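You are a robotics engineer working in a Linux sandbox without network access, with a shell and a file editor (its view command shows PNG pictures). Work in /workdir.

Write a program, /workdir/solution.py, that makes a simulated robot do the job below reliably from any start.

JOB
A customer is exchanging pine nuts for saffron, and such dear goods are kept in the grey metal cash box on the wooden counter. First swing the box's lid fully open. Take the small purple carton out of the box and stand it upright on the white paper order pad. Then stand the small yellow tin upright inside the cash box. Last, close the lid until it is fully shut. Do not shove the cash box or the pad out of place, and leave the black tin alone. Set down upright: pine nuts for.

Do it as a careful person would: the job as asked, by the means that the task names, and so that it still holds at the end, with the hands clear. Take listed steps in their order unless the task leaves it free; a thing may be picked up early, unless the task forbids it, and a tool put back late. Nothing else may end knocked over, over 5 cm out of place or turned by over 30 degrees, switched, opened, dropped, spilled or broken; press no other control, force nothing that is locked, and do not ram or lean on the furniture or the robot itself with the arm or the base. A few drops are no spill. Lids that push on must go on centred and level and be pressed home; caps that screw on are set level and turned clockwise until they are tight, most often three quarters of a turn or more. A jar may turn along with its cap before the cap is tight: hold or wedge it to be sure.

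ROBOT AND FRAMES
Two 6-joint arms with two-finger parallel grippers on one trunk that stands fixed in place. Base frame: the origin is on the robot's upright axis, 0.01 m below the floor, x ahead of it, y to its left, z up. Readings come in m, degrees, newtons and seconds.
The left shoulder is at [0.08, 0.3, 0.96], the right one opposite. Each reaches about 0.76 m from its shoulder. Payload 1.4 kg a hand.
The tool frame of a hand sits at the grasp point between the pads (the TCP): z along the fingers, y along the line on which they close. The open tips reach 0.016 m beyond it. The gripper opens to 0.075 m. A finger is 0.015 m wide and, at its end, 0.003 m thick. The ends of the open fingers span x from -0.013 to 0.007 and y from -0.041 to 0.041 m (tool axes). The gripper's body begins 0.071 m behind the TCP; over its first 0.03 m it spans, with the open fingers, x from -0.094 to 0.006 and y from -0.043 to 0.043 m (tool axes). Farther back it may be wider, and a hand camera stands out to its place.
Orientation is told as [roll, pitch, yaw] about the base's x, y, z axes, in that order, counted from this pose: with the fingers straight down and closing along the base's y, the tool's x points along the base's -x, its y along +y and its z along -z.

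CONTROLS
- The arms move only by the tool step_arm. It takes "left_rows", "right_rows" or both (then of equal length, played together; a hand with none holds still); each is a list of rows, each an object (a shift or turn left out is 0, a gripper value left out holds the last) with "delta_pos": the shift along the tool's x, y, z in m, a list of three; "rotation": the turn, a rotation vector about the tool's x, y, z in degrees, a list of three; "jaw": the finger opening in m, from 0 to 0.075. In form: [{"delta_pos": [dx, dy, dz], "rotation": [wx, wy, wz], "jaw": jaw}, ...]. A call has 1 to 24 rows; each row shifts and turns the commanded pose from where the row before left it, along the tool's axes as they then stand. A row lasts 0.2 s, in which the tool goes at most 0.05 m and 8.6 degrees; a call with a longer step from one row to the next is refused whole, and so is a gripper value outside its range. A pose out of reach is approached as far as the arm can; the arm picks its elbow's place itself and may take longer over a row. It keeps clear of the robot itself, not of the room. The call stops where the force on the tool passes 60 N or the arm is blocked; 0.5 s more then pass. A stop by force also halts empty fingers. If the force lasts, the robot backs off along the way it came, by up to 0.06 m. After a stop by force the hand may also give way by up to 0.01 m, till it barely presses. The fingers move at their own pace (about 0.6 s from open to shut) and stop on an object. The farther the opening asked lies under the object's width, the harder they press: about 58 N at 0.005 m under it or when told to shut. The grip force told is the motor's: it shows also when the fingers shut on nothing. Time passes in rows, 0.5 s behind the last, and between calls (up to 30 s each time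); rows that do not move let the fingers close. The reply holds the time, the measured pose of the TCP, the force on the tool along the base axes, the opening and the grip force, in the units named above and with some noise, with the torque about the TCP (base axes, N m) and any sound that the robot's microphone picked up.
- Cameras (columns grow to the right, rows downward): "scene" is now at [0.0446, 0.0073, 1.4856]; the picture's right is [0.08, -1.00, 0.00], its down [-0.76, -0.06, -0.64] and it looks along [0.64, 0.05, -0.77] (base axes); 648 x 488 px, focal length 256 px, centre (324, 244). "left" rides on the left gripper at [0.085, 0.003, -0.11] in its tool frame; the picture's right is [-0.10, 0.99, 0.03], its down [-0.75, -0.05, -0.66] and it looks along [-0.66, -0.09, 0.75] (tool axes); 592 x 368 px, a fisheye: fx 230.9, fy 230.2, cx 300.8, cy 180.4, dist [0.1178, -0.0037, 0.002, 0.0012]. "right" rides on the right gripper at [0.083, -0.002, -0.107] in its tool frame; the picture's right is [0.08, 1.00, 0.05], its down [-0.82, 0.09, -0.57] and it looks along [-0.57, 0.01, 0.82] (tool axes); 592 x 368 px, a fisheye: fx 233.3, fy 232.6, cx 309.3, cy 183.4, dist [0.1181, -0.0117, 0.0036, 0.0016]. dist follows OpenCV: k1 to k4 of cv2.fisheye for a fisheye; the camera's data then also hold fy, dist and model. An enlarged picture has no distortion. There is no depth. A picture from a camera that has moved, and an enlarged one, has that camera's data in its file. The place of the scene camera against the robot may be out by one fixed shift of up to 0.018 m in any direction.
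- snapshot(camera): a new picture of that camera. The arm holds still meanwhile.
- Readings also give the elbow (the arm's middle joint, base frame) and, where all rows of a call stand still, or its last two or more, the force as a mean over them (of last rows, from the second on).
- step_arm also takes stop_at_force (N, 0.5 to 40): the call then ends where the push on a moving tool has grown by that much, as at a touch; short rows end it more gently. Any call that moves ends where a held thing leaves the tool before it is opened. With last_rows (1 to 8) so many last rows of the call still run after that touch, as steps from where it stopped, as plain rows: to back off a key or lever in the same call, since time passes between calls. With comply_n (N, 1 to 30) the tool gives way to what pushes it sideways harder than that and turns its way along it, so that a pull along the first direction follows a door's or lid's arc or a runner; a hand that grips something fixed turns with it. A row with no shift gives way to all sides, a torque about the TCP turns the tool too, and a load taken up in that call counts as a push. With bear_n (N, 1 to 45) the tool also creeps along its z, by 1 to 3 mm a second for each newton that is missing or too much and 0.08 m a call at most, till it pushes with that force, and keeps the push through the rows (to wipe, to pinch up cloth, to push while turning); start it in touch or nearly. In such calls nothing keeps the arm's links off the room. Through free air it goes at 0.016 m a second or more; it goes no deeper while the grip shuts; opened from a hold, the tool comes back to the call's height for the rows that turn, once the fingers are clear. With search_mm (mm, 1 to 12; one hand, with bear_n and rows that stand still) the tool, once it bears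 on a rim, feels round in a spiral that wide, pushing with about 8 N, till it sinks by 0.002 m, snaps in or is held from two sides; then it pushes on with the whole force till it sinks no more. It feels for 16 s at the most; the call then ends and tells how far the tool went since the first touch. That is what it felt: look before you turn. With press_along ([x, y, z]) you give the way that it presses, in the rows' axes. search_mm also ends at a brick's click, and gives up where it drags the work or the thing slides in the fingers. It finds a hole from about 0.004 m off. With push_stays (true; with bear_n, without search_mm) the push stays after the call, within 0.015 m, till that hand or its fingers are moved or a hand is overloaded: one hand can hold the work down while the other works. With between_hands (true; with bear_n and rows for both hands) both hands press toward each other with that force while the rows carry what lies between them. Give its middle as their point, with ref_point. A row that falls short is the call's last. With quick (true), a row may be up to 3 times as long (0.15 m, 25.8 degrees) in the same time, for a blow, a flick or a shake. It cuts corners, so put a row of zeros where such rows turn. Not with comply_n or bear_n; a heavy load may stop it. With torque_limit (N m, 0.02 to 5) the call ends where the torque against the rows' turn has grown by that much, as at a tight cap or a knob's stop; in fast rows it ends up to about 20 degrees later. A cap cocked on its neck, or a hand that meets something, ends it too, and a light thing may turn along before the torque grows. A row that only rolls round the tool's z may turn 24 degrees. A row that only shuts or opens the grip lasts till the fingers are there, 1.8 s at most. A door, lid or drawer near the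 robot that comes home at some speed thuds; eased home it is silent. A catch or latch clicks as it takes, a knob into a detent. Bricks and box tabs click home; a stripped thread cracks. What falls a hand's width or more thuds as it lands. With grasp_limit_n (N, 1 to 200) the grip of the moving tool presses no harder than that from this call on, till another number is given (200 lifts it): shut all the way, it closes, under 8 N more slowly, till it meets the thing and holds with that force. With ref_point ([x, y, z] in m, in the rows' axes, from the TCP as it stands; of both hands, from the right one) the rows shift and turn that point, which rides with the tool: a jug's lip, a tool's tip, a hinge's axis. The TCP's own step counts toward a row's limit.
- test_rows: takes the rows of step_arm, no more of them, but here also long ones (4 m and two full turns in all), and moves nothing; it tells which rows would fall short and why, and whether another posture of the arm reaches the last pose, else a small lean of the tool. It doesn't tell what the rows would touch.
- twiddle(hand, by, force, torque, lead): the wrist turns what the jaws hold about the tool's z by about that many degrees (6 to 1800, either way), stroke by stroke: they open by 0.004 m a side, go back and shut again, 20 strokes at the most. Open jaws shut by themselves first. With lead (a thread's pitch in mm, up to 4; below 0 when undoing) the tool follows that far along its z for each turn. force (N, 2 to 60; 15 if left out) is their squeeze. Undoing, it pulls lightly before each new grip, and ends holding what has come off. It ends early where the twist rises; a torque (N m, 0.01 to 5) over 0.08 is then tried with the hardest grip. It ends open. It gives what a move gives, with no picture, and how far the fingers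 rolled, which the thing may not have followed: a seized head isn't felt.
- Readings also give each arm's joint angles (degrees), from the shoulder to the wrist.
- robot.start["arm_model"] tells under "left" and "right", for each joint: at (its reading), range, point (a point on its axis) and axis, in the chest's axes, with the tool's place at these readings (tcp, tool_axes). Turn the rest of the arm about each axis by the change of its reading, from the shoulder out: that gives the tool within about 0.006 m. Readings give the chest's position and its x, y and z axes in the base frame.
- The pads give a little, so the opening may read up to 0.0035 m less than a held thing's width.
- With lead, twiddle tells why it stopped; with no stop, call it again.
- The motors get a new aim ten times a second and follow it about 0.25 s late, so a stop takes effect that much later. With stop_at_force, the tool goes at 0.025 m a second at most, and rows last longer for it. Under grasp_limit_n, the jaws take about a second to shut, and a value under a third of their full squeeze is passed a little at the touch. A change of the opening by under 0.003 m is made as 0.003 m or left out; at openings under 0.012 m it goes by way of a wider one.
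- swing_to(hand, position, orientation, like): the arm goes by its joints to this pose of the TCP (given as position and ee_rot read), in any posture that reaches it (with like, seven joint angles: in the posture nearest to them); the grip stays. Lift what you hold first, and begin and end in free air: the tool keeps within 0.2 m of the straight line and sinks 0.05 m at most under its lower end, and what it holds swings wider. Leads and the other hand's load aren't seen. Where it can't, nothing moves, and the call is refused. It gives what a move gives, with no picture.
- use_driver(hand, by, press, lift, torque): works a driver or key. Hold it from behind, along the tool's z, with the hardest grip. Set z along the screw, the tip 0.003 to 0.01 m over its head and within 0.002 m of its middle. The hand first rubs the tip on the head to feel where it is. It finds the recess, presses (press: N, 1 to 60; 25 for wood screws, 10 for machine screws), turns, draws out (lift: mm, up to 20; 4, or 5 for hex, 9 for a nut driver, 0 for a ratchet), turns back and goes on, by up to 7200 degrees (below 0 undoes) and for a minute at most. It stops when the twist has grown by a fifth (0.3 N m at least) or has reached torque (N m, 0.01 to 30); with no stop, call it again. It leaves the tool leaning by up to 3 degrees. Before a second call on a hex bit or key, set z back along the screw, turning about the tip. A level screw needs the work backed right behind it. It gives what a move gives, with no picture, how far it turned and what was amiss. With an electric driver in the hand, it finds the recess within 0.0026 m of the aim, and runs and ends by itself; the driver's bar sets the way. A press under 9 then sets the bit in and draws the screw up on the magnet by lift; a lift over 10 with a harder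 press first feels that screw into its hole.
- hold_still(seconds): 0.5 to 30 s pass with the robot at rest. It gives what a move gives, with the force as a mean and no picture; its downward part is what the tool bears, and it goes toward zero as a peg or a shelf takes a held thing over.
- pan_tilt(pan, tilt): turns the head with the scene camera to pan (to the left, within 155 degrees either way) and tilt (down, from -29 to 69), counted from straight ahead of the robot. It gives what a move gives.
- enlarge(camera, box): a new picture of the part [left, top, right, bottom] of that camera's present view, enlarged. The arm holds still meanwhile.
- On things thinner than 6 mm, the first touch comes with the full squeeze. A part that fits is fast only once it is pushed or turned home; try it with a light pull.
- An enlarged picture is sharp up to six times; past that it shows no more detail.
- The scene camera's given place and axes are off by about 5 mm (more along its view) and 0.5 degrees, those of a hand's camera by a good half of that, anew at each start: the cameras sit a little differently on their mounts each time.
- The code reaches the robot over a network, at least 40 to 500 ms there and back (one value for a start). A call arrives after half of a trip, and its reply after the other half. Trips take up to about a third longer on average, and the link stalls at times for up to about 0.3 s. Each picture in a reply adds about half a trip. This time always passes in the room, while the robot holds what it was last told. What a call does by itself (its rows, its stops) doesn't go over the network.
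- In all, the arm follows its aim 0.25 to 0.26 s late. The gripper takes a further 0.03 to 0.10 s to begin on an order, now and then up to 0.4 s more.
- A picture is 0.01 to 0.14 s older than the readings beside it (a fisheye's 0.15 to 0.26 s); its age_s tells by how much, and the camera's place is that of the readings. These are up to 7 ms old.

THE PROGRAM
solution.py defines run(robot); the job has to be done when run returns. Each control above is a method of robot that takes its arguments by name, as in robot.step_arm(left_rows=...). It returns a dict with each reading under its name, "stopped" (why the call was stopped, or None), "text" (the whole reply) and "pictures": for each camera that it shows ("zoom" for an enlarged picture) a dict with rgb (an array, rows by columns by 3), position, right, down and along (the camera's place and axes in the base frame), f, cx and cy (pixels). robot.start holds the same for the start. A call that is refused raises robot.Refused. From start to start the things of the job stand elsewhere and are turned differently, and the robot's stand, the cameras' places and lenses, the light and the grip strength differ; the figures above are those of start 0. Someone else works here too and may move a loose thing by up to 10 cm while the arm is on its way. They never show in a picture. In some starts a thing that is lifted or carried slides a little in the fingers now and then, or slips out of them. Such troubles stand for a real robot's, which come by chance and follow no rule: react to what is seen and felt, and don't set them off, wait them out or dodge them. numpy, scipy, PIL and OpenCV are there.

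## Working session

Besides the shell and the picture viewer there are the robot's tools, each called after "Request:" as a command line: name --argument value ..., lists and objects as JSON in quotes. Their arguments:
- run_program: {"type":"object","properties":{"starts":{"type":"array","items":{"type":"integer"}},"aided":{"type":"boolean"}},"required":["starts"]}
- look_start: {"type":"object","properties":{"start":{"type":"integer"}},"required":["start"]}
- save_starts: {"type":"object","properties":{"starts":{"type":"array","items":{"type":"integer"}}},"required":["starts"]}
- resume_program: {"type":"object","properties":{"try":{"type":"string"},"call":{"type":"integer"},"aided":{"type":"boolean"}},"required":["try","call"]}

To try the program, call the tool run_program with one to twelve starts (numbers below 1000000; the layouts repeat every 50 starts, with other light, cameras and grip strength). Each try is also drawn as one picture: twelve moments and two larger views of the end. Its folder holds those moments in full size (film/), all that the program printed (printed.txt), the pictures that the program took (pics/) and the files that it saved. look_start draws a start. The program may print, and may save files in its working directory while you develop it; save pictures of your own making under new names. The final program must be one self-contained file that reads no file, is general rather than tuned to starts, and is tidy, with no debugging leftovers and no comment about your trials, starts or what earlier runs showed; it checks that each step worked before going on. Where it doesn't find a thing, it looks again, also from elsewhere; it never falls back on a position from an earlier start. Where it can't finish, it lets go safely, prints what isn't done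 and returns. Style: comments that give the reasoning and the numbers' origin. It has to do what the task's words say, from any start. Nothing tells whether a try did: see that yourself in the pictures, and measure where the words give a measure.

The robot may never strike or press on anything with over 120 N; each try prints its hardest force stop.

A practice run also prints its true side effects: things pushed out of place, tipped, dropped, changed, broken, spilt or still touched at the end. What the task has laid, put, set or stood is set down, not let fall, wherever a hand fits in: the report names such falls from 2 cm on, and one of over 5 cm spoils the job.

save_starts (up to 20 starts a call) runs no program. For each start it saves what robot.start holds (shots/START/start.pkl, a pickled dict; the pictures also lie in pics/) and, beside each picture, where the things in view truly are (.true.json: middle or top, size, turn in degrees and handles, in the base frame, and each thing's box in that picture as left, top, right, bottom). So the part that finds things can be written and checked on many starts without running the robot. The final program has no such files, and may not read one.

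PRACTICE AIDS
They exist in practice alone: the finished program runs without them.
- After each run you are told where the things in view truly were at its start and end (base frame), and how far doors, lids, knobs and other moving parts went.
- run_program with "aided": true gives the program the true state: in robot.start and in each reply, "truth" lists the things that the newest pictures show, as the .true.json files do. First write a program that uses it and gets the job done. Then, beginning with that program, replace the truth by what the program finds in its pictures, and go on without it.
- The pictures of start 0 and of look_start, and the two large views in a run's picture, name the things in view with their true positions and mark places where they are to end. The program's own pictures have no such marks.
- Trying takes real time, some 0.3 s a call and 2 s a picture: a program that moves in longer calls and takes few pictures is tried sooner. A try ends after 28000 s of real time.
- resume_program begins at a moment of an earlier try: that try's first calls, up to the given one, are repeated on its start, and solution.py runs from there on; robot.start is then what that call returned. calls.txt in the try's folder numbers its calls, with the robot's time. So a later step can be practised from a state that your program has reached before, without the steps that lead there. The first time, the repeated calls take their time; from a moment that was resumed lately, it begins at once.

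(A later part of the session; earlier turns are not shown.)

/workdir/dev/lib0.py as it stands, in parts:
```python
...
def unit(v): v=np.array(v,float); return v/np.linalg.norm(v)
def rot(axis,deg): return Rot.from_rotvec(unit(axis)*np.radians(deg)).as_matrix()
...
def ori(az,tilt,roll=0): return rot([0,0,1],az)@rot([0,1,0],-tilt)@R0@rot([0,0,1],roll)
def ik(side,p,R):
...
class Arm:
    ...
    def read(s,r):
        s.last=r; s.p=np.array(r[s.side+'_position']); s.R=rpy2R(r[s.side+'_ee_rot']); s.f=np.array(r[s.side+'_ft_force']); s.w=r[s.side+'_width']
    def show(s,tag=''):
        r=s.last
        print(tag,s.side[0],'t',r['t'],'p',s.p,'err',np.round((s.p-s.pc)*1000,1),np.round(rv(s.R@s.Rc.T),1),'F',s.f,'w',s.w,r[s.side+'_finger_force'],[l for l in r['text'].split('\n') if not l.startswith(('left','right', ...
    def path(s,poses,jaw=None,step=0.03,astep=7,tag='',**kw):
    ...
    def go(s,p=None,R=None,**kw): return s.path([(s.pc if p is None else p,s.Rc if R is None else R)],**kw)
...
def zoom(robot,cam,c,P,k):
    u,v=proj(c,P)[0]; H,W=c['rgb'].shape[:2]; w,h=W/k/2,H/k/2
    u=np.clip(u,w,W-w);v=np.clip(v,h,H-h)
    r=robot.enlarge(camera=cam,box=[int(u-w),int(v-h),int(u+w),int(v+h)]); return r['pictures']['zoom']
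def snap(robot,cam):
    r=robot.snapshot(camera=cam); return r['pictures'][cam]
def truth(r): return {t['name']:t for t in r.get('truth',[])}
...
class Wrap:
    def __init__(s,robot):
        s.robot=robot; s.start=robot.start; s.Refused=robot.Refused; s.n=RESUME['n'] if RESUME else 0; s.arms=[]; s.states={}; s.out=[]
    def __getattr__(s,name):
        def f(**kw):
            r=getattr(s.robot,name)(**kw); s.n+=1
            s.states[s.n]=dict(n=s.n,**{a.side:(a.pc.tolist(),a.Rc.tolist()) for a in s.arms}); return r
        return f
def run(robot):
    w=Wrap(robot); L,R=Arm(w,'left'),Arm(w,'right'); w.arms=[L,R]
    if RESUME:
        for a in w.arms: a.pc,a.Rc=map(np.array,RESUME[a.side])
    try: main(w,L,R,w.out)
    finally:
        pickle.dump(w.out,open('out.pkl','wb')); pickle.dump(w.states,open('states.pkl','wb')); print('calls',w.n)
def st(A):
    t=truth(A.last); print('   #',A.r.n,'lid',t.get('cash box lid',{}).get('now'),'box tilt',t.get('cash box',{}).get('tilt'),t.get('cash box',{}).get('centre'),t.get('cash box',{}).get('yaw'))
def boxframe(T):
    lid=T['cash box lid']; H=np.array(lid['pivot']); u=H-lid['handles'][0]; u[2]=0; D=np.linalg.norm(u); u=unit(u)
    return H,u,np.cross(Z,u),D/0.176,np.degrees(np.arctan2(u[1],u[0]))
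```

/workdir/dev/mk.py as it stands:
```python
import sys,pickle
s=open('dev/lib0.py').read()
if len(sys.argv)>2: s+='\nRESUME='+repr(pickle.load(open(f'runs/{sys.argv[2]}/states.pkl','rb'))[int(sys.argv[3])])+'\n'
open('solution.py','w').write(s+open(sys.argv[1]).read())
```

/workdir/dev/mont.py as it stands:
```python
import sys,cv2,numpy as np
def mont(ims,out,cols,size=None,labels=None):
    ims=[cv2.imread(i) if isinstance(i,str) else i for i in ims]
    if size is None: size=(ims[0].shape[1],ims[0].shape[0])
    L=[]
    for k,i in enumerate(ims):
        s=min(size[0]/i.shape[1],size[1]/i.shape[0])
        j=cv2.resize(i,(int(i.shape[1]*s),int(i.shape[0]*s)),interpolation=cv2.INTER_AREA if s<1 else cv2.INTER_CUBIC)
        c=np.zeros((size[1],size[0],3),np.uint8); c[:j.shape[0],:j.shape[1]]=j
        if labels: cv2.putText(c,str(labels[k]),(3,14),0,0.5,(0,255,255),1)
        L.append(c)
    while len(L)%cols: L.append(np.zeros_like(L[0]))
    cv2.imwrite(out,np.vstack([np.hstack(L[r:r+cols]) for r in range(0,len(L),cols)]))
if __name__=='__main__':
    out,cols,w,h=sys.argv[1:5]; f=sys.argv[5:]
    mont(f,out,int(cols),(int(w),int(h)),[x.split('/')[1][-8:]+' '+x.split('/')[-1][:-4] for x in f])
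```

```bash
cd /workdir && cat >> dev/lib0.py <<'E'
KP=np.array([80,80,80,10,10,10.])
def jacob(side,p,R):
    q=ik(side,p,R); M=[]
    if q is None: return None
    for i in range(6):
        d=np.zeros(6); d[i]=-1e-5
        q1=ik(side,p+d[:3],Rot.from_rotvec(d[3:]).as_matrix()@R)
        if q1 is None: return None
        M.append(np.radians(q1-q)/-1e-5)
    return np.linalg.inv(np.array(M).T)
def force(side,pc,Rc,p,R):
    a,b,J=ik(side,pc,Rc),ik(side,p,R),jacob(side,p,R)
    if a is None or J is None: return np.zeros(6),np.zeros(3)
    dq=a-b; w=1/np.array([0.5,1,1,0.06,0.06,0.06])
    return dq,np.linalg.lstsq(J[:3].T*w[:,None],KP*np.radians(dq)*w,rcond=None)[0]
E
python3 - <<'E'
s=open('/workdir/dev/lib0.py').read()
s=s.replace("'F',s.f,","'F',s.f,'dq,push',*[np.round(x,1) for x in force(s.side,s.pc,s.Rc,s.p,s.R)],")
s=s.replace("s.states[s.n]=dict(n=s.n,","s.log.append((s.n,name,{k:v for k,v in r.items() if k!='pictures'})); s.states[s.n]=dict(n=s.n,").replace("s.out=[]","s.out=[]; s.log=[]").replace("print('calls',w.n)","pickle.dump(w.log,open('log.pkl','wb')); print('calls',w.n)")
open('/workdir/dev/lib0.py','w').write(s)
E
cat > dev/t5.py <<'E'
import sys; sys.path.insert(0,'dev')
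from lib0 import *
import re
num=lambda s:np.array([float(x) for x in re.findall(r'-?\d+\.?\d*',s)])
for run in sys.argv[1:]:
  S=pickle.load(open(f'runs/{run}/states.pkl','rb')); print(run)
  for l in open(f'runs/{run}/printed.txt').read().split('\n'):
    if l.startswith('>>>'): print(l)
    if not l.startswith(' l t'): continue
    p,e,r,F=[num(x) for x in re.findall(r'\[([^\]]*)\]',l)][:4]
    s=min(S.values(),key=lambda s:np.linalg.norm(np.array(s['left'][0])-(p-e/1000)))
    pc,Rc=map(np.array,s['left']); R=Rot.from_rotvec(np.radians(r)).as_matrix()@Rc
    dq,f=force('left',pc,Rc,p,R); print(p,np.round(dq,1),np.round(rot(Z,8.4)@f,1))
E
python3 dev/t5.py 013_start0 014_start0
```

```text
013_start0
[0.4017 0.1054 0.9627] [-0.1  0.2  0.3 -0.2  0.2 -0.2] [-0.9  0.6  0.4]
[0.4048 0.1056 0.9581] [ 0.1  0.2 -0.4 -0.2 -0.1 -0.1] [ 2.4 -1.1 -0.4]
[0.4113 0.1052 0.9568] [-0.1 -0.1 -0.3 -0.1 -0.1 -0. ] [ 1.6 -0.7 -0.3]
[0.4158 0.1034 0.96  ] [ 0.1  0.5 -0.5 -0.1 -0.   0.1] [ 3.9 -1.6 -0.8]
[0.4157 0.1037 0.9606] [ 0.1 -0.6 -0.8  0.4  0.1  0. ] [ 3.  -1.1 -1. ]
[0.4156 0.1036 0.9623] [ 0.1 -1.2 -1.   0.2  0.1  0.1] [ 1.2 -0.4 -0.4]
[0.4148 0.1045 0.9651] [ 0.  -1.1 -1.1 -0.8  0.3 -0. ] [ 1.8 -0.5  0.2]
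[0.4139 0.1043 0.9662] [ 0.1 -1.5 -1.3 -1.7  0.3  0. ] [0.  0.3 1.3]
[0.4127 0.1053 0.9677] [ 0.  -1.5 -1.6 -2.5  0.5 -0.1] [0.8 0.2 1.7]
[0.4111 0.1048 0.9692] [ 0.3 -1.4 -1.6 -4.2  0.2 -0.3] [-1.   0.8  3.6]
[0.4149 0.1028 0.9909] [ 0.2 -0.7 -1.2 -2.7  0.6 -0.4] [1.5 0.1 1.6]
[0.4209 0.1007 1.0181] [ 0.2 -0.6 -0.7  0.8  0.3 -0.3] [-0.8  0.7 -0.2]
[0.4215 0.1008 1.0243] [ 0.3 -0.7 -0.9  1.   0.2 -0.3] [-1.8  1.  -0.1]
[0.4213 0.1007 1.0321] [ 0.3 -0.5 -1.1  0.9  0.1 -0.3] [-0.8  0.5 -0.4]
[0.3957 0.1044 1.0428] [ 0.2 -0.4  0.3  0.6 -0.1 -0.2] [-4.3  1.8  0.5]
014_start0
[0.3935 0.0819 0.9536] [-0.4 -0.2  0.2 -0.3  0.5 -0.2] [-2.7  1.6  1.3]
[0.406  0.0813 0.9551] [-0.1  0.9 -0.5 -0.8  0.   0.2] [ 6.7 -2.9 -1.9]
[0.4121 0.0799 0.953 ] [-0.1  0.3 -0.2 -0.8  0.1  0.2] [ 2.4 -1.  -0.4]
[0.4138 0.0772 0.9488] [ 0.1  0.3 -0.3 -1.4  0.6  0.1] [ 3.2 -0.8 -0.1]
[0.4146 0.0757 0.943 ] [ 0.3  0.2 -0.8 -1.8  1.1 -0. ] [ 5.4 -1.2 -0.7]
[0.4153 0.0736 0.9361] [ 0.7 -0.3 -1.4 -1.8  1.4 -0.1] [ 5.6 -1.  -0.8]
[0.4157 0.0728 0.9317] [ 0.8  0.  -2.  -2.4  1.8 -0.3] [ 9.4 -2.4 -2. ]
>>> lock [-0.1681 -0.0059 -0.0394] 0.0
[0.406 0.079 0.95 ] [-0.3 -1.2  0.7 -0.3  0.4 -0.3] [-9.3  4.4  3.8]
[0.3974 0.1058 0.9553] [ 0.2 -0.3  0.4 -0.2 -0.3  0.2] [-4.1  1.5  1.5]
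[0.4092 0.106  0.9522] [ 0.2  0.5 -0.5 -0.6 -0.4  0.2] [ 3.7 -1.9 -0.9]
[0.4157 0.105  0.9535] [ 0.1  0.4 -0.1 -0.8 -0.2  0.2] [ 1.7 -0.9 -0.1]
[0.4176 0.1028 0.9483] [ 0.2 -0.  -0.5 -0.7  0.3  0.1] [ 2.  -0.5 -0.2]
[0.418  0.1013 0.9427] [ 0.5  0.2 -1.  -1.6  0.5  0. ] [ 4.2 -1.2 -0.4]
[0.4186 0.0992 0.9381] [ 0.8  0.4 -1.4 -2.6  0.8  0. ] [ 5.9 -1.6 -0.5]
[0.4193 0.0969 0.9312] [ 1.1  0.1 -1.7 -3.2  1.3 -0.1] [ 5.2 -0.8  0.2]
>>> beside [-0.168   0.0186 -0.04  ] 0.0
[0.407  0.106  0.9493] [-0.2 -0.3  0.4 -1.6  0.3 -0.2] [-3.   1.6  2.4]
[0.3908 0.0824 0.9621] [ 0.  -0.4 -0.5  0.1  0.  -0.2] [ 0.  0. -0.]
[0.4077 0.0794 0.9668] [ 0.2  0.1 -0.  -0.4 -0.3  0.2] [ 0.9 -0.7 -0.1]
[0.4119 0.0787 0.965 ] [ 0.2  0.  -0.1 -0.7 -0.3  0.2] [ 0.9 -0.6  0.1]
[0.4122 0.075  0.9647] [ 0.4  0.5 -0.6 -0.6  0.9  0.1] [ 5.9 -1.7 -1.6]
[0.4115 0.067  0.9646] [ 1.   0.7 -0.7 -0.8  2.4  0.3] [ 7.4 -0.9 -1.9]
[0.4157 0.0667 0.9572] [ 0.9  0.1 -0.6 -1.7  2.6  0. ] [ 4.3  0.9 -0.1]
>>> gap [-0.1712 -0.0118 -0.0134] 0.0041
[0.4017 0.0767 0.9663] [ 0.2 -1.1  1.4 -1.1 -0.1 -0.1] [-11.5   5.    5. ]
[0.3984 0.0793 0.9762] [ 0.1 -1.2  0.4  0.7  0.1 -0.1] [-8.6  3.8  2.6]
[0.4105 0.0789 0.977 ] [ 0.3  0.1 -0.2 -0.3 -0.2  0.3] [ 2.  -1.  -0.6]
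[0.4143 0.0747 0.9795] [ 0.3  0.3 -0.  -0.4  0.9  0.2] [ 2.1  0.1 -0.4]
[0.419  0.0752 0.9793] [ 0.3  0.4 -0.3 -0.2  0.5  0.3] [ 3.6 -1.  -1.1]
[0.4185 0.0682 0.9794] [ 1.   0.7 -0.5 -0.2  1.6  0.3] [ 5.9 -0.9 -1.7]
[0.4201 0.0621 0.9796] [ 1.3  0.7 -0.5 -0.3  2.8  0.3] [ 5.4  0.5 -1.4]
>>> lip [-0.169  -0.0174  0.0096] 0.003
[0.4077 0.078  0.9811] [-0.3 -1.2  1.2  0.3  0.4 -0.2] [-11.9   5.5   3.9]
[0.414  0.138  0.9802] [ 0.1 -1.6  1.1  0.9 -0.4  0.2] [-13.1   5.1   3.7]
[0.4231 0.1377 0.9763] [ 0.1 -0.1 -0.2 -0.2 -0.3  0.3] [-1.4  0.3  0.6]
[0.428  0.136  0.9772] [ 0.4  0.1  0.1 -0.8 -0.5  0.3] [-3.1  0.9  1.6]
[0.4277 0.1307 0.975 ] [ 0.6  0.3 -0.4 -0.9  1.   0.2] [1.2 0.7 0.3]
[0.4292 0.1277 0.9723] [ 0.8  0.3 -0.9 -0.8  1.7  0.2] [ 2.6  0.8 -0.3]
>>> lidwall [-0.1715  0.051   0.002 ] 0.0021
[0.414  0.1386 0.9806] [-0.3 -1.2  1.   0.4  0.5 -0.1] [-6.3  3.   1.9]
```

```bash
cd /workdir && cat > dev/p5.py <<'E'
def main(robot,L,R,out):
    T=truth(robot.start); H,u,v,k,az=boxframe(T)
    c=snap(robot,'scene'); cor=H-0.168*k*u+0.127*k*v-0.028*Z
    def pic():
        out.append(('hand',L.last,zoom(robot,'scene',c,cor,6)))
        h=snap(robot,'left'); out.append(('ownz',L.last,zoom(robot,'left',h,L.p,2.2)))
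    L.go(L.pc-0.03*u+0.08*Z)
    Q=ori(az-45,62); b=unit(u-v)
    L.go(cor-0.05*b+0.1*Z,Q,jaw=0.075)
    L.go(cor-0.02*b+0.008*Z)
    L.go(cor+0.012*b+0.008*Z,step=0.01); pic(); st(L)
    for f in (5,12,25,60):
        L.go(jaw=0,grasp_limit_n=f); L.read(robot.hold_still(seconds=1)); L.show(); st(L)
        if f in (5,25): pic()
        if L.w<0.01: return
    for i in range(4):
        L.go(L.pc+0.015*Z,step=0.005); st(L)
    pic()
E
python3 dev/mk.py dev/p5.py 011_start0 28
```

```text
(no output)
```

Request:
resume_program --try "runs/011_start0" --call 28 --aided true

```text
start 0: the program ran to its end; ended at 42 s after 20 calls; force stops 0; side effects: the hand isn't clear of cash box lid; picture: runs/015_start0/film.png
truly, at the start (base frame, m): cash box lid middle [0.509, 0.063, 0.988], turned to -0.0 degrees (shut 0.0, open 105.0); saffron carton middle [0.491, 0.065, 0.944], turned 82.0 degrees; order pad middle [0.626, -0.152, 0.914], turned 174.0 degrees; pine nut tin middle [0.506, -0.137, 0.939], turned -167.0 degrees; pepper tin middle [0.435, -0.318, 0.939], turned 79.0 degrees; cash box middle [0.511, 0.063, 0.937], turned -98.0 degrees; cash register void key middle [0.656, -0.343, 1.078], slid to -0.0 (shut 0.0, open 0.004); cash register drawer release key middle [0.662, -0.395, 1.078], slid to -0.0 (shut 0.0, open 0.004); cash register drawer middle [0.683, -0.491, 0.944], slid to 0.0 (shut 0.0, open 0.24); cash register bag key middle [0.706, -0.337, 1.078], slid to -0.0 (shut 0.0, open 0.004)
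truly, at the end (base frame, m): cash box lid middle [0.515, 0.057, 0.988], turned to -0.0 degrees (shut 0.0, open 105.0); order pad middle [0.626, -0.152, 0.914], turned 174.0 degrees; pine nut tin middle [0.506, -0.137, 0.939], turned -167.0 degrees; cash box middle [0.517, 0.057, 0.937], turned -100.0 degrees; pepper tin middle [0.435, -0.318, 0.939], turned 79.0 degrees; cash register void key middle [0.656, -0.343, 1.078], slid to -0.0 (shut 0.0, open 0.004); cash register drawer release key middle [0.662, -0.395, 1.078], slid to -0.0 (shut 0.0, open 0.004); cash register bag key middle [0.706, -0.337, 1.078], slid to -0.0 (shut 0.0, open 0.004); cash register juice key middle [0.712, -0.388, 1.078], slid to -0.0 (shut 0.0, open 0.004); cash register total key middle [0.675, -0.498, 1.078], slid to -0.0 (shut 0.0, open 0.004)
truly, parts that move: cash box lid turns from 0 (shut) to 105 (open) degrees: -0 at the start, -0 to -0 on the way, -0 at the end; cash register void key slides from 0 (shut) to 4 (open) mm: -0 at the start, -0 to -0 on the way, -0 at the end; cash register drawer release key slides from 0 (shut) to 4 (open) mm: -0 at the start, -0 to -0 on the way, -0 at the end; cash register drawer slides from 0 (shut) to 240 (open) mm: 0 at the start, 0 to 0 on the way, 0 at the end; cash register bag key slides from 0 (shut) to 4 (open) mm: -0 at the start, -0 to -0 on the way, -0 at the end; cash register juice key slides from 0 (shut) to 4 (open) mm: -0 at the start, -0 to -0 on the way, -0 at the end; cash register total key slides from 0 (shut) to 4 (open) mm: -0 at the start, -0 to -0 on the way, -0 at the end
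 l t 25.6 p [0.3684 0.0879 1.0401] err [-0.6 -0.7 -5. ] [ 0.5  0.5 -0. ] F [ 1.   1.3 -3.5] dq,push [ 0.3 -0.4 -0.3 -0.  -0.3 -0.2] [-3.3  2.9  1.2] w 0.0 44.6 []
 l t 29.2 p [0.4184 0.238  1.0364] err [-0.6 -1.4 -0.6] [ 0.2  0.1 -0.1] F [-2.4 -2.  -1.3] dq,push [ 0.3  0.1 -0.1 -0.1 -0.3  0. ] [-0.8  0.7  1.1] w 0.0747 0.1 []
 l t 30.6 p [0.4385 0.2163 0.9498] err [1.5 0.9 4.8] [ 0.1 -0.5 -0.2] F [-0.2 -0.3  2.6] dq,push [-0.1  0.3  0.7 -0.8  0.1 -0.4] [ 1.4 -1.1 -0.9] w 0.0747 0.0 []
 l t 31.9 p [0.453  0.1908 0.9452] err [-3.1  1.   0.2] [ 0.1  0.5 -0.2] F [-4.7  1.2 -0.6] dq,push [-0.2  0.4  0.1 -1.3  0.3 -0.5] [ 1.9 -1.3 -0.8] w 0.0747 0.0 []
   # 36 lid -0.0 box tilt 0 [0.511, 0.063, 0.937] -98.0
 l t 34.8 p [0.4513 0.1909 0.9433] err [-4.8  1.1 -1.7] [ 0.   1.3 -0.1] F [-4.1  1.9  0.7] dq,push [-0.2  0.3 -0.  -1.8  0.2 -0.2] [ 2.3 -1.5 -0.7] w 0.0475 2.8 []
 l t 36.3 p [0.4499 0.1925 0.9416] err [-6.2  2.7 -3.4] [-0.   1.9  0.3] F [-4.1  3.1  0.5] dq,push [-0.4  0.3 -0.1 -2.2  0.1 -0.1] [ 3.2 -2.4 -1.3] w 0.0408 3.6 []
   # 38 lid -0.0 box tilt 0 [0.512, 0.062, 0.937] -99.0
 l t 37.7 p [0.4495 0.1952 0.9389] err [-6.6  5.4 -6.1] [0.6 2.6 1. ] F [-1.9  2.7  1.8] dq,push [-0.5  0.3 -0.1 -2.9 -0.8 -0.1] [ 3.1 -2.9 -0.5] w 0.029 4.9 []
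 l t 39.3 p [0.4488 0.1986 0.9365] err [-7.3  8.8 -8.5] [1.1 3.1 1.8] F [-2.1  5.   0. ] dq,push [-0.7  0.3 -0.3 -3.2 -1.5 -0. ] [ 3.5 -4.  -0.6] w 0.0112 0.6 []
   # 43 lid -0.0 box tilt 0 [0.516, 0.057, 0.937] -100.0
 l t 40.3 p [0.4452 0.1987 0.9322] err [0. 0. 0.] [0. 0. 0.] F [-0.2  0.4  0.6] dq,push [0. 0. 0. 0. 0. 0.] [0. 0. 0.] w 0.0 6.9 ['stopped in row 1 (left hand): the held thing left the tool; the commanded pose is now the measured one']
 l t 41.9 p [0.4454 0.1987 0.9322] err [0.2 0.  0. ] [0. 0. 0.] F [-0.3  0.2  0.1] dq,push [-0. -0.  0. -0.  0. -0.] [-0.  0.  0.] w 0.0 7.0 []
   # 45 lid -0.0 box tilt 0 [0.517, 0.057, 0.937] -100.0
calls 48
```

```bash
cd /workdir; ls; ls dev runs; cat dev/lib0.py; cat dev/mk.py; cat dev/v.py
```

```text
dev
pics
runs
shots
solution.py
start0
dev:
kin.py
lay.py
lib0.py
mk.py
mont.py
p1.py
p2.py
p3.py
p4.py
p5.py
t1.py
t2.py
t3.py
t4.py
t5.py
tab.py
v.py

runs:
002_start1
005_start0
005_start47
006_start0
007_start0
008_start0
008_start3
009_start5
009_start6
010_start6
011_start0
012_start0
013_start0
014_start0
015_start0
import numpy as np, pickle
from scipy.spatial.transform import Rotation as Rot
R0=np.diag([-1.,1.,-1.])
def unit(v): v=np.array(v,float); return v/np.linalg.norm(v)
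def rot(axis,deg): return Rot.from_rotvec(unit(axis)*np.radians(deg)).as_matrix()
def rpy2R(r): return Rot.from_euler('xyz',r,degrees=True).as_matrix()@R0
def R2rpy(R): return Rot.from_matrix(R@R0).as_euler('xyz',degrees=True)
def rv(R): return np.degrees(Rot.from_matrix(R).as_rotvec())
def ori(az,tilt,roll=0): return rot([0,0,1],az)@rot([0,1,0],-tilt)@R0@rot([0,0,1],roll)
def ik(side,p,R):
    W=np.array(p)-0.044*R[:,0]-0.1663*R[:,2]-[0.06,0.3 if side=='left' else -0.3,0.96]
    az=np.arctan2(W[1],W[0]); e=np.array([np.cos(az),np.sin(az),0]); n=np.array([-e[1],e[0],0])
    z=R[:,2]; s=z@n; d=unit(z-s*n); a5=np.cross(n,d)
    q5=np.degrees(np.arcsin(s)); q6=np.degrees(np.arctan2(np.cross(a5,R[:,0])@z,a5@R[:,0]))
    J=W-0.074*d; r=J@e-0.02; h=J[2]; L=np.hypot(r,h)
    c=(L*L-0.264**2-0.2522**2)/(2*0.264*0.2522)
    if c>1: return None
    b=np.arccos(c); q2=np.arctan2(r,h)-np.arctan2(0.2522*np.sin(b),0.264+0.2522*c)
    q2=np.degrees(q2); q3=np.degrees(b)+13.75; q4=np.degrees(np.arctan2(d@e,d[2]))%360-q2-q3
    return np.array([np.degrees(az),q2,q3,q4,q5,q6])
LOG=[]
class Arm:
    def __init__(s,robot,side):
        s.r=robot;s.side=side;s.read(robot.start); s.pc,s.Rc=s.p.copy(),s.R.copy()
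    def read(s,r):
        s.last=r; s.p=np.array(r[s.side+'_position']); s.R=rpy2R(r[s.side+'_ee_rot']); s.f=np.array(r[s.side+'_ft_force']); s.w=r[s.side+'_width']
    def show(s,tag=''):
        r=s.last
        print(tag,s.side[0],'t',r['t'],'p',s.p,'err',np.round((s.p-s.pc)*1000,1),np.round(rv(s.R@s.Rc.T),1),'F',s.f,'dq,push',*[np.round(x,1) for x in force(s.side,s.pc,s.Rc,s.p,s.R)],'w',s.w,r[s.side+'_finger_force'],[l for l in r['text'].split('\n') if not l.startswith(('left','right','t:','chest','head'))])
    def path(s,poses,jaw=None,step=0.03,astep=7,tag='',**kw):
        rows=[];p,R=s.pc,s.Rc
        for P,Q in poses:
            P=np.array(P,float); w=rv(R.T@Q); n=max(1,int(np.ceil(max(np.linalg.norm(P-p)/step,np.linalg.norm(w)/astep))))
            p0,Q0=p,R
            for k in range(1,n+1):
                p1=p0+(P-p0)*k/n; R1=Q0@Rot.from_rotvec(np.radians(w)*k/n).as_matrix()
                row={'delta_pos':(R.T@(p1-p)).tolist(),'rotation':rv(R.T@R1).tolist()}
                if jaw is not None: row['jaw']=jaw
                rows.append(row); p,R=p1,R1
        s.pc,s.Rc=p,R
        for i in range(0,len(rows),24):
            s.read(s.r.step_arm(**{s.side+'_rows':rows[i:i+24]},**kw))
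            if s.last['stopped']:
                if 'commanded pose is now' in s.last['stopped']: s.pc,s.Rc=s.p.copy(),s.R.copy()
                break
        s.show(tag); return s.last
    def go(s,p=None,R=None,**kw): return s.path([(s.pc if p is None else p,s.Rc if R is None else R)],**kw)
def proj(c,P):
    d=np.atleast_2d(P)-c['position']; x,y,z=d@c['right'],d@c['down'],d@c['along']
    if c.get('model')=='fisheye':
        r=np.hypot(x,y)+1e-12; t=np.arctan2(r,z); k=c['dist']; td=t*(1+k[0]*t**2+k[1]*t**4+k[2]*t**6+k[3]*t**8)
        return np.c_[c['cx']+c['f']*td*x/r,c['cy']+c['fy']*td*y/r]
    return np.c_[c['cx']+c['f']*x/z,c['cy']+c.get('fy',c['f'])*y/z]
def zoom(robot,cam,c,P,k):
    u,v=proj(c,P)[0]; H,W=c['rgb'].shape[:2]; w,h=W/k/2,H/k/2
    u=np.clip(u,w,W-w);v=np.clip(v,h,H-h)
    r=robot.enlarge(camera=cam,box=[int(u-w),int(v-h),int(u+w),int(v+h)]); return r['pictures']['zoom']
def snap(robot,cam):
    r=robot.snapshot(camera=cam); return r['pictures'][cam]
def truth(r): return {t['name']:t for t in r.get('truth',[])}
def margin(side,p,R):
    q=ik(side,p,R)
    if q is None: return -99
    return min(q[2]-13.75-10,175-q[2],88-abs(q[3]),88-abs(q[4]),118-abs(q[5]),q[1]+88)
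Z=np.array([0,0,1.])
RESUME=None
class Wrap:
    def __init__(s,robot):
        s.robot=robot; s.start=robot.start; s.Refused=robot.Refused; s.n=RESUME['n'] if RESUME else 0; s.arms=[]; s.states={}; s.out=[]; s.log=[]
    def __getattr__(s,name):
        def f(**kw):
            r=getattr(s.robot,name)(**kw); s.n+=1
            s.log.append((s.n,name,{k:v for k,v in r.items() if k!='pictures'})); s.states[s.n]=dict(n=s.n,**{a.side:(a.pc.tolist(),a.Rc.tolist()) for a in s.arms}); return r
        return f
def run(robot):
    w=Wrap(robot); L,R=Arm(w,'left'),Arm(w,'right'); w.arms=[L,R]
    if RESUME:
        for a in w.arms: a.pc,a.Rc=map(np.array,RESUME[a.side])
    try: main(w,L,R,w.out)
    finally:
        pickle.dump(w.out,open('out.pkl','wb')); pickle.dump(w.states,open('states.pkl','wb')); pickle.dump(w.log,open('log.pkl','wb')); print('calls',w.n)
def st(A):
    t=truth(A.last); print('   #',A.r.n,'lid',t.get('cash box lid',{}).get('now'),'box tilt',t.get('cash box',{}).get('tilt'),t.get('cash box',{}).get('centre'),t.get('cash box',{}).get('yaw'))
def boxframe(T):
    lid=T['cash box lid']; H=np.array(lid['pivot']); u=H-lid['handles'][0]; u[2]=0; D=np.linalg.norm(u); u=unit(u)
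    return H,u,np.cross(Z,u),D/0.176,np.degrees(np.arctan2(u[1],u[0]))
KP=np.array([80,80,80,10,10,10.])
def jacob(side,p,R):
    q=ik(side,p,R); M=[]
    if q is None: return None
    for i in range(6):
        d=np.zeros(6); d[i]=-1e-5
        q1=ik(side,p+d[:3],Rot.from_rotvec(d[3:]).as_matrix()@R)
        if q1 is None: return None
        M.append(np.radians(q1-q)/-1e-5)
    return np.linalg.inv(np.array(M).T)
def force(side,pc,Rc,p,R):
    a,b,J=ik(side,pc,Rc),ik(side,p,R),jacob(side,p,R)
    if a is None or J is None: return np.zeros(6),np.zeros(3)
    dq=a-b; w=1/np.array([0.5,1,1,0.06,0.06,0.06])
    return dq,np.linalg.lstsq(J[:3].T*w[:,None],KP*np.radians(dq)*w,rcond=None)[0]
import sys,pickle
s=open('dev/lib0.py').read()
if len(sys.argv)>2: s+='\nRESUME='+repr(pickle.load(open(f'runs/{sys.argv[2]}/states.pkl','rb'))[int(sys.argv[3])])+'\n'
open('solution.py','w').write(s+open(sys.argv[1]).read())
import sys; sys.path.insert(0,'dev')
from mont import *
import pickle
o=pickle.load(open(f'runs/{sys.argv[1]}/out.pkl','rb'))
def g(i):
    im=(255*(o[i][2]['rgb'][:,:,::-1]/255.)**0.75).astype(np.uint8)
    return im[::-1,::-1].copy() if o[i][0].startswith('own') else im
I=[int(a) for a in sys.argv[3:]] or range(len(o))
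cols=int(sys.argv[2]); w=min(592,1600//cols)
mont([g(i) for i in I],'pics/m.png',cols,(w,int(w*0.68)),list(I))
```

View /workdir/start0/pics/000_scene.png

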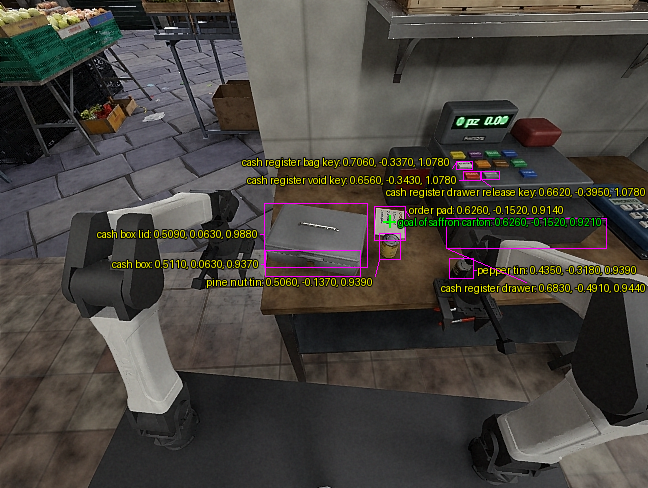

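```bash
cd /workdir; cat shots/0/pics/000_scene.true.json | python -c "
import json,sys
d=json.load(sys.stdin)
for t in (d if isinstance(d,list) else d.get('things',d)): print(t)
"; for i in 2 3 4 5; do echo ---- p$i; cat dev/p$i.py; done
```

```text
{'name': 'cash box lid', 'centre': [0.509, 0.063, 0.988], 'handles': [[0.423, 0.075, 0.971]], 'moves': 'turns', 'axis': [0.15, 0.99, 0.0], 'pivot': [0.597, 0.05, 0.965], 'now': -0.0, 'shut_open': [0.0, 105.0], 'box': [264, 203, 367, 267]}
{'name': 'saffron carton', 'centre': [0.491, 0.065, 0.944], 'size': [0.066, 0.035, 0.06], 'yaw': 82.0, 'tilt': 0, 'foot_top_z': [0.914, 0.974]}
{'name': 'order pad', 'centre': [0.626, -0.152, 0.914], 'size': [0.127, 0.09, 0.008], 'yaw': 174.0, 'tilt': 0, 'foot_top_z': [0.91, 0.918], 'box': [374, 206, 405, 240]}
{'name': 'pine nut tin', 'centre': [0.506, -0.137, 0.939], 'size': [0.045, 0.045, 0.058], 'yaw': -167.0, 'tilt': 0, 'foot_top_z': [0.91, 0.968], 'box': [379, 233, 400, 259]}
{'name': 'pepper tin', 'centre': [0.435, -0.318, 0.939], 'size': [0.045, 0.045, 0.058], 'yaw': 79.0, 'tilt': 0, 'foot_top_z': [0.91, 0.968], 'box': [449, 258, 473, 278]}
{'name': 'cash box', 'centre': [0.511, 0.063, 0.937], 'size': [0.254, 0.171, 0.054], 'yaw': -98.0, 'tilt': 0, 'foot_top_z': [0.91, 0.964], 'box': [265, 250, 360, 276]}
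{'name': 'cash register void key', 'centre': [0.656, -0.343, 1.078], 'handles': [[0.656, -0.343, 1.082]], 'moves': 'slides', 'axis': [0.0, 0.0, -1.0], 'now': -0.0, 'shut_open': [0.0, 0.004], 'box': [463, 171, 480, 180]}
{'name': 'cash register drawer release key', 'centre': [0.662, -0.395, 1.078], 'handles': [[0.662, -0.395, 1.082]], 'moves': 'slides', 'axis': [0.0, 0.0, -1.0], 'now': -0.0, 'shut_open': [0.0, 0.004], 'box': [481, 171, 499, 179]}
{'name': 'cash register drawer', 'centre': [0.683, -0.491, 0.944], 'handles': [[0.562, -0.506, 0.998]], 'moves': 'slides', 'axis': [-0.99, -0.12, 0.0], 'now': 0.0, 'shut_open': [0.0, 0.24], 'box': [446, 218, 606, 248]}
{'name': 'cash register bag key', 'centre': [0.706, -0.337, 1.078], 'handles': [[0.706, -0.337, 1.082]], 'moves': 'slides', 'axis': [0.0, 0.0, -1.0], 'now': -0.0, 'shut_open': [0.0, 0.004], 'box': [456, 161, 472, 169]}
---- p2
def run(robot):
    L,R=Arm(robot,'left'),Arm(robot,'right'); out=[]
    T=truth(robot.start); lid=T['cash box lid']
    H=np.array(lid['pivot']); u=np.array(lid['pivot'])-lid['handles'][0]; u[2]=0; D=np.linalg.norm(u); u=unit(u); v=np.cross([0,0,1],u); Z=np.array([0,0,1.]); k=D/0.176
    az=np.degrees(np.arctan2(u[1],u[0]))
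    def st():
        t=truth(L.last); print('   lid',t.get('cash box lid',{}).get('now'),t.get('cash box lid',{}).get('pivot'))
    L.go([0.38,0.3,1.1],ori(0,30))
    robot.pan_tilt(pan=5,tilt=45); c=snap(robot,'scene')
    def pic():
        out.append(('hand',L.last,zoom(robot,'scene',c,H-0.07*u+0.05*Z,3.2)))
        out.append(('own',L.last,snap(robot,'left')))
    g=H-0.085*k*u+0.02*v+Z*(0.032*k+0.0185)
    for t in range(20,80,5):
        Q=ori(az-90,t)
        if all(margin('left',H+rot(v,a)@(g-H),rot(v,a*0.2)@Q)>0 for a in (0,15,30)) and margin('left',g+0.04*Z,Q)>0: break
    print(t,ik('left',g,Q))
    L.go(g+0.04*Z,Q,jaw=0.04); pic()
    L.go(g+0.015*Z); off=L.pc-L.p
    L.go(g+off,step=0.005); pic()
    L.go(jaw=0,grasp_limit_n=25); st(); pic()
    g=L.pc.copy()
    for a0,a1 in((0,5),(5,10),(10,20),(20,30),(30,35)):
        L.path([(H+rot(v,a)@(g-H),rot(v,a*0.2)@Q) for a in np.linspace(a0,a1,5)[1:]]); st()
    pic()
    L.go(jaw=0.03); st()
    L.go(L.pc+0.03*Z+0.05*v); st()
    L.read(robot.hold_still(seconds=3)); st(); pic()
    pickle.dump(out,open('out.pkl','wb'))
---- p3
def run(robot):
    L=Arm(robot,'left'); out=[]; Z=np.array([0,0,1.])
    c=snap(robot,'scene')
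    def st():
        t=truth(L.last); print('   lid',t.get('cash box lid',{}).get('now'),t.get('cash box lid',{}).get('pivot'),t.get('cash box',{}).get('tilt'),t.get('cash box',{}).get('centre'),L.last['left_wrist_torque'])
    L.go(jaw=0.03); L.go(L.pc-0.008*Z,step=0.003); L.go(jaw=0,grasp_limit_n=200); L.go(jaw=0)
    for i in range(9):
        L.path([(L.pc+0.01*Z,L.Rc)]*4,step=0.004); st()
        if L.last['stopped']: break
    out.append(('hand',L.last,zoom(robot,'scene',c,L.p,3.2)))
    pickle.dump(out,open('out.pkl','wb'))
---- p4
def main(robot,L,R,out):
    T=truth(robot.start); H,u,v,k,az=boxframe(T)
    R.go(R.pc+[-0.02,0,0.2],ori(0,20))
    L.go([0.38,0.3,1.1],ori(0,30))
    robot.pan_tilt(pan=5,tilt=50); c=snap(robot,'scene')
    gap=H-0.167*k*u-0.004*Z
    def pic():
        out.append(('hand',L.last,zoom(robot,'scene',c,gap,6)))
        h=snap(robot,'left'); out.append(('own',L.last,h)); out.append(('ownz',L.last,zoom(robot,'left',h,gap,4)))
    def at(P,Q): return P-0.016*Q[:,2]
    Q=ori(az-80,45); p=gap+0.1*v-0.025*u+0.06*Z; print(ik('left',p,Q)); L.go(p,Q); pic()
    Q=ori(az-15,72,90); p=at(gap-0.05*u+0.06*Z+0.05*v,Q); print(ik('left',p,Q)); L.go(p,Q,jaw=0)
    L.go(at(gap-0.025*u+0.05*v,Q)); pic()
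    L.go(at(gap-0.025*u,Q)); pic(); print(robot.n)
    L.go(p)
    Q=ori(az-22,72,0); L.go(p,Q)
    Q=ori(az-22,75,-90); p=at(gap-0.05*u+0.06*Z,Q); print(ik('left',p,Q)); L.go(p,Q)
    L.go(at(gap-0.025*u+0.03*v,Q)); pic()
    L.go(at(gap-0.02*u,Q)); pic(); st(L)
---- p5
def main(robot,L,R,out):
    T=truth(robot.start); H,u,v,k,az=boxframe(T)
    c=snap(robot,'scene'); cor=H-0.168*k*u+0.127*k*v-0.028*Z
    def pic():
        out.append(('hand',L.last,zoom(robot,'scene',c,cor,6)))
        h=snap(robot,'left'); out.append(('ownz',L.last,zoom(robot,'left',h,L.p,2.2)))
    L.go(L.pc-0.03*u+0.08*Z)
    Q=ori(az-45,62); b=unit(u-v)
    L.go(cor-0.05*b+0.1*Z,Q,jaw=0.075)
    L.go(cor-0.02*b+0.008*Z)
    L.go(cor+0.012*b+0.008*Z,step=0.01); pic(); st(L)
    for f in (5,12,25,60):
        L.go(jaw=0,grasp_limit_n=f); L.read(robot.hold_still(seconds=1)); L.show(); st(L)
        if f in (5,25): pic()
        if L.w<0.01: return
    for i in range(4):
        L.go(L.pc+0.015*Z,step=0.005); st(L)
    pic()
```

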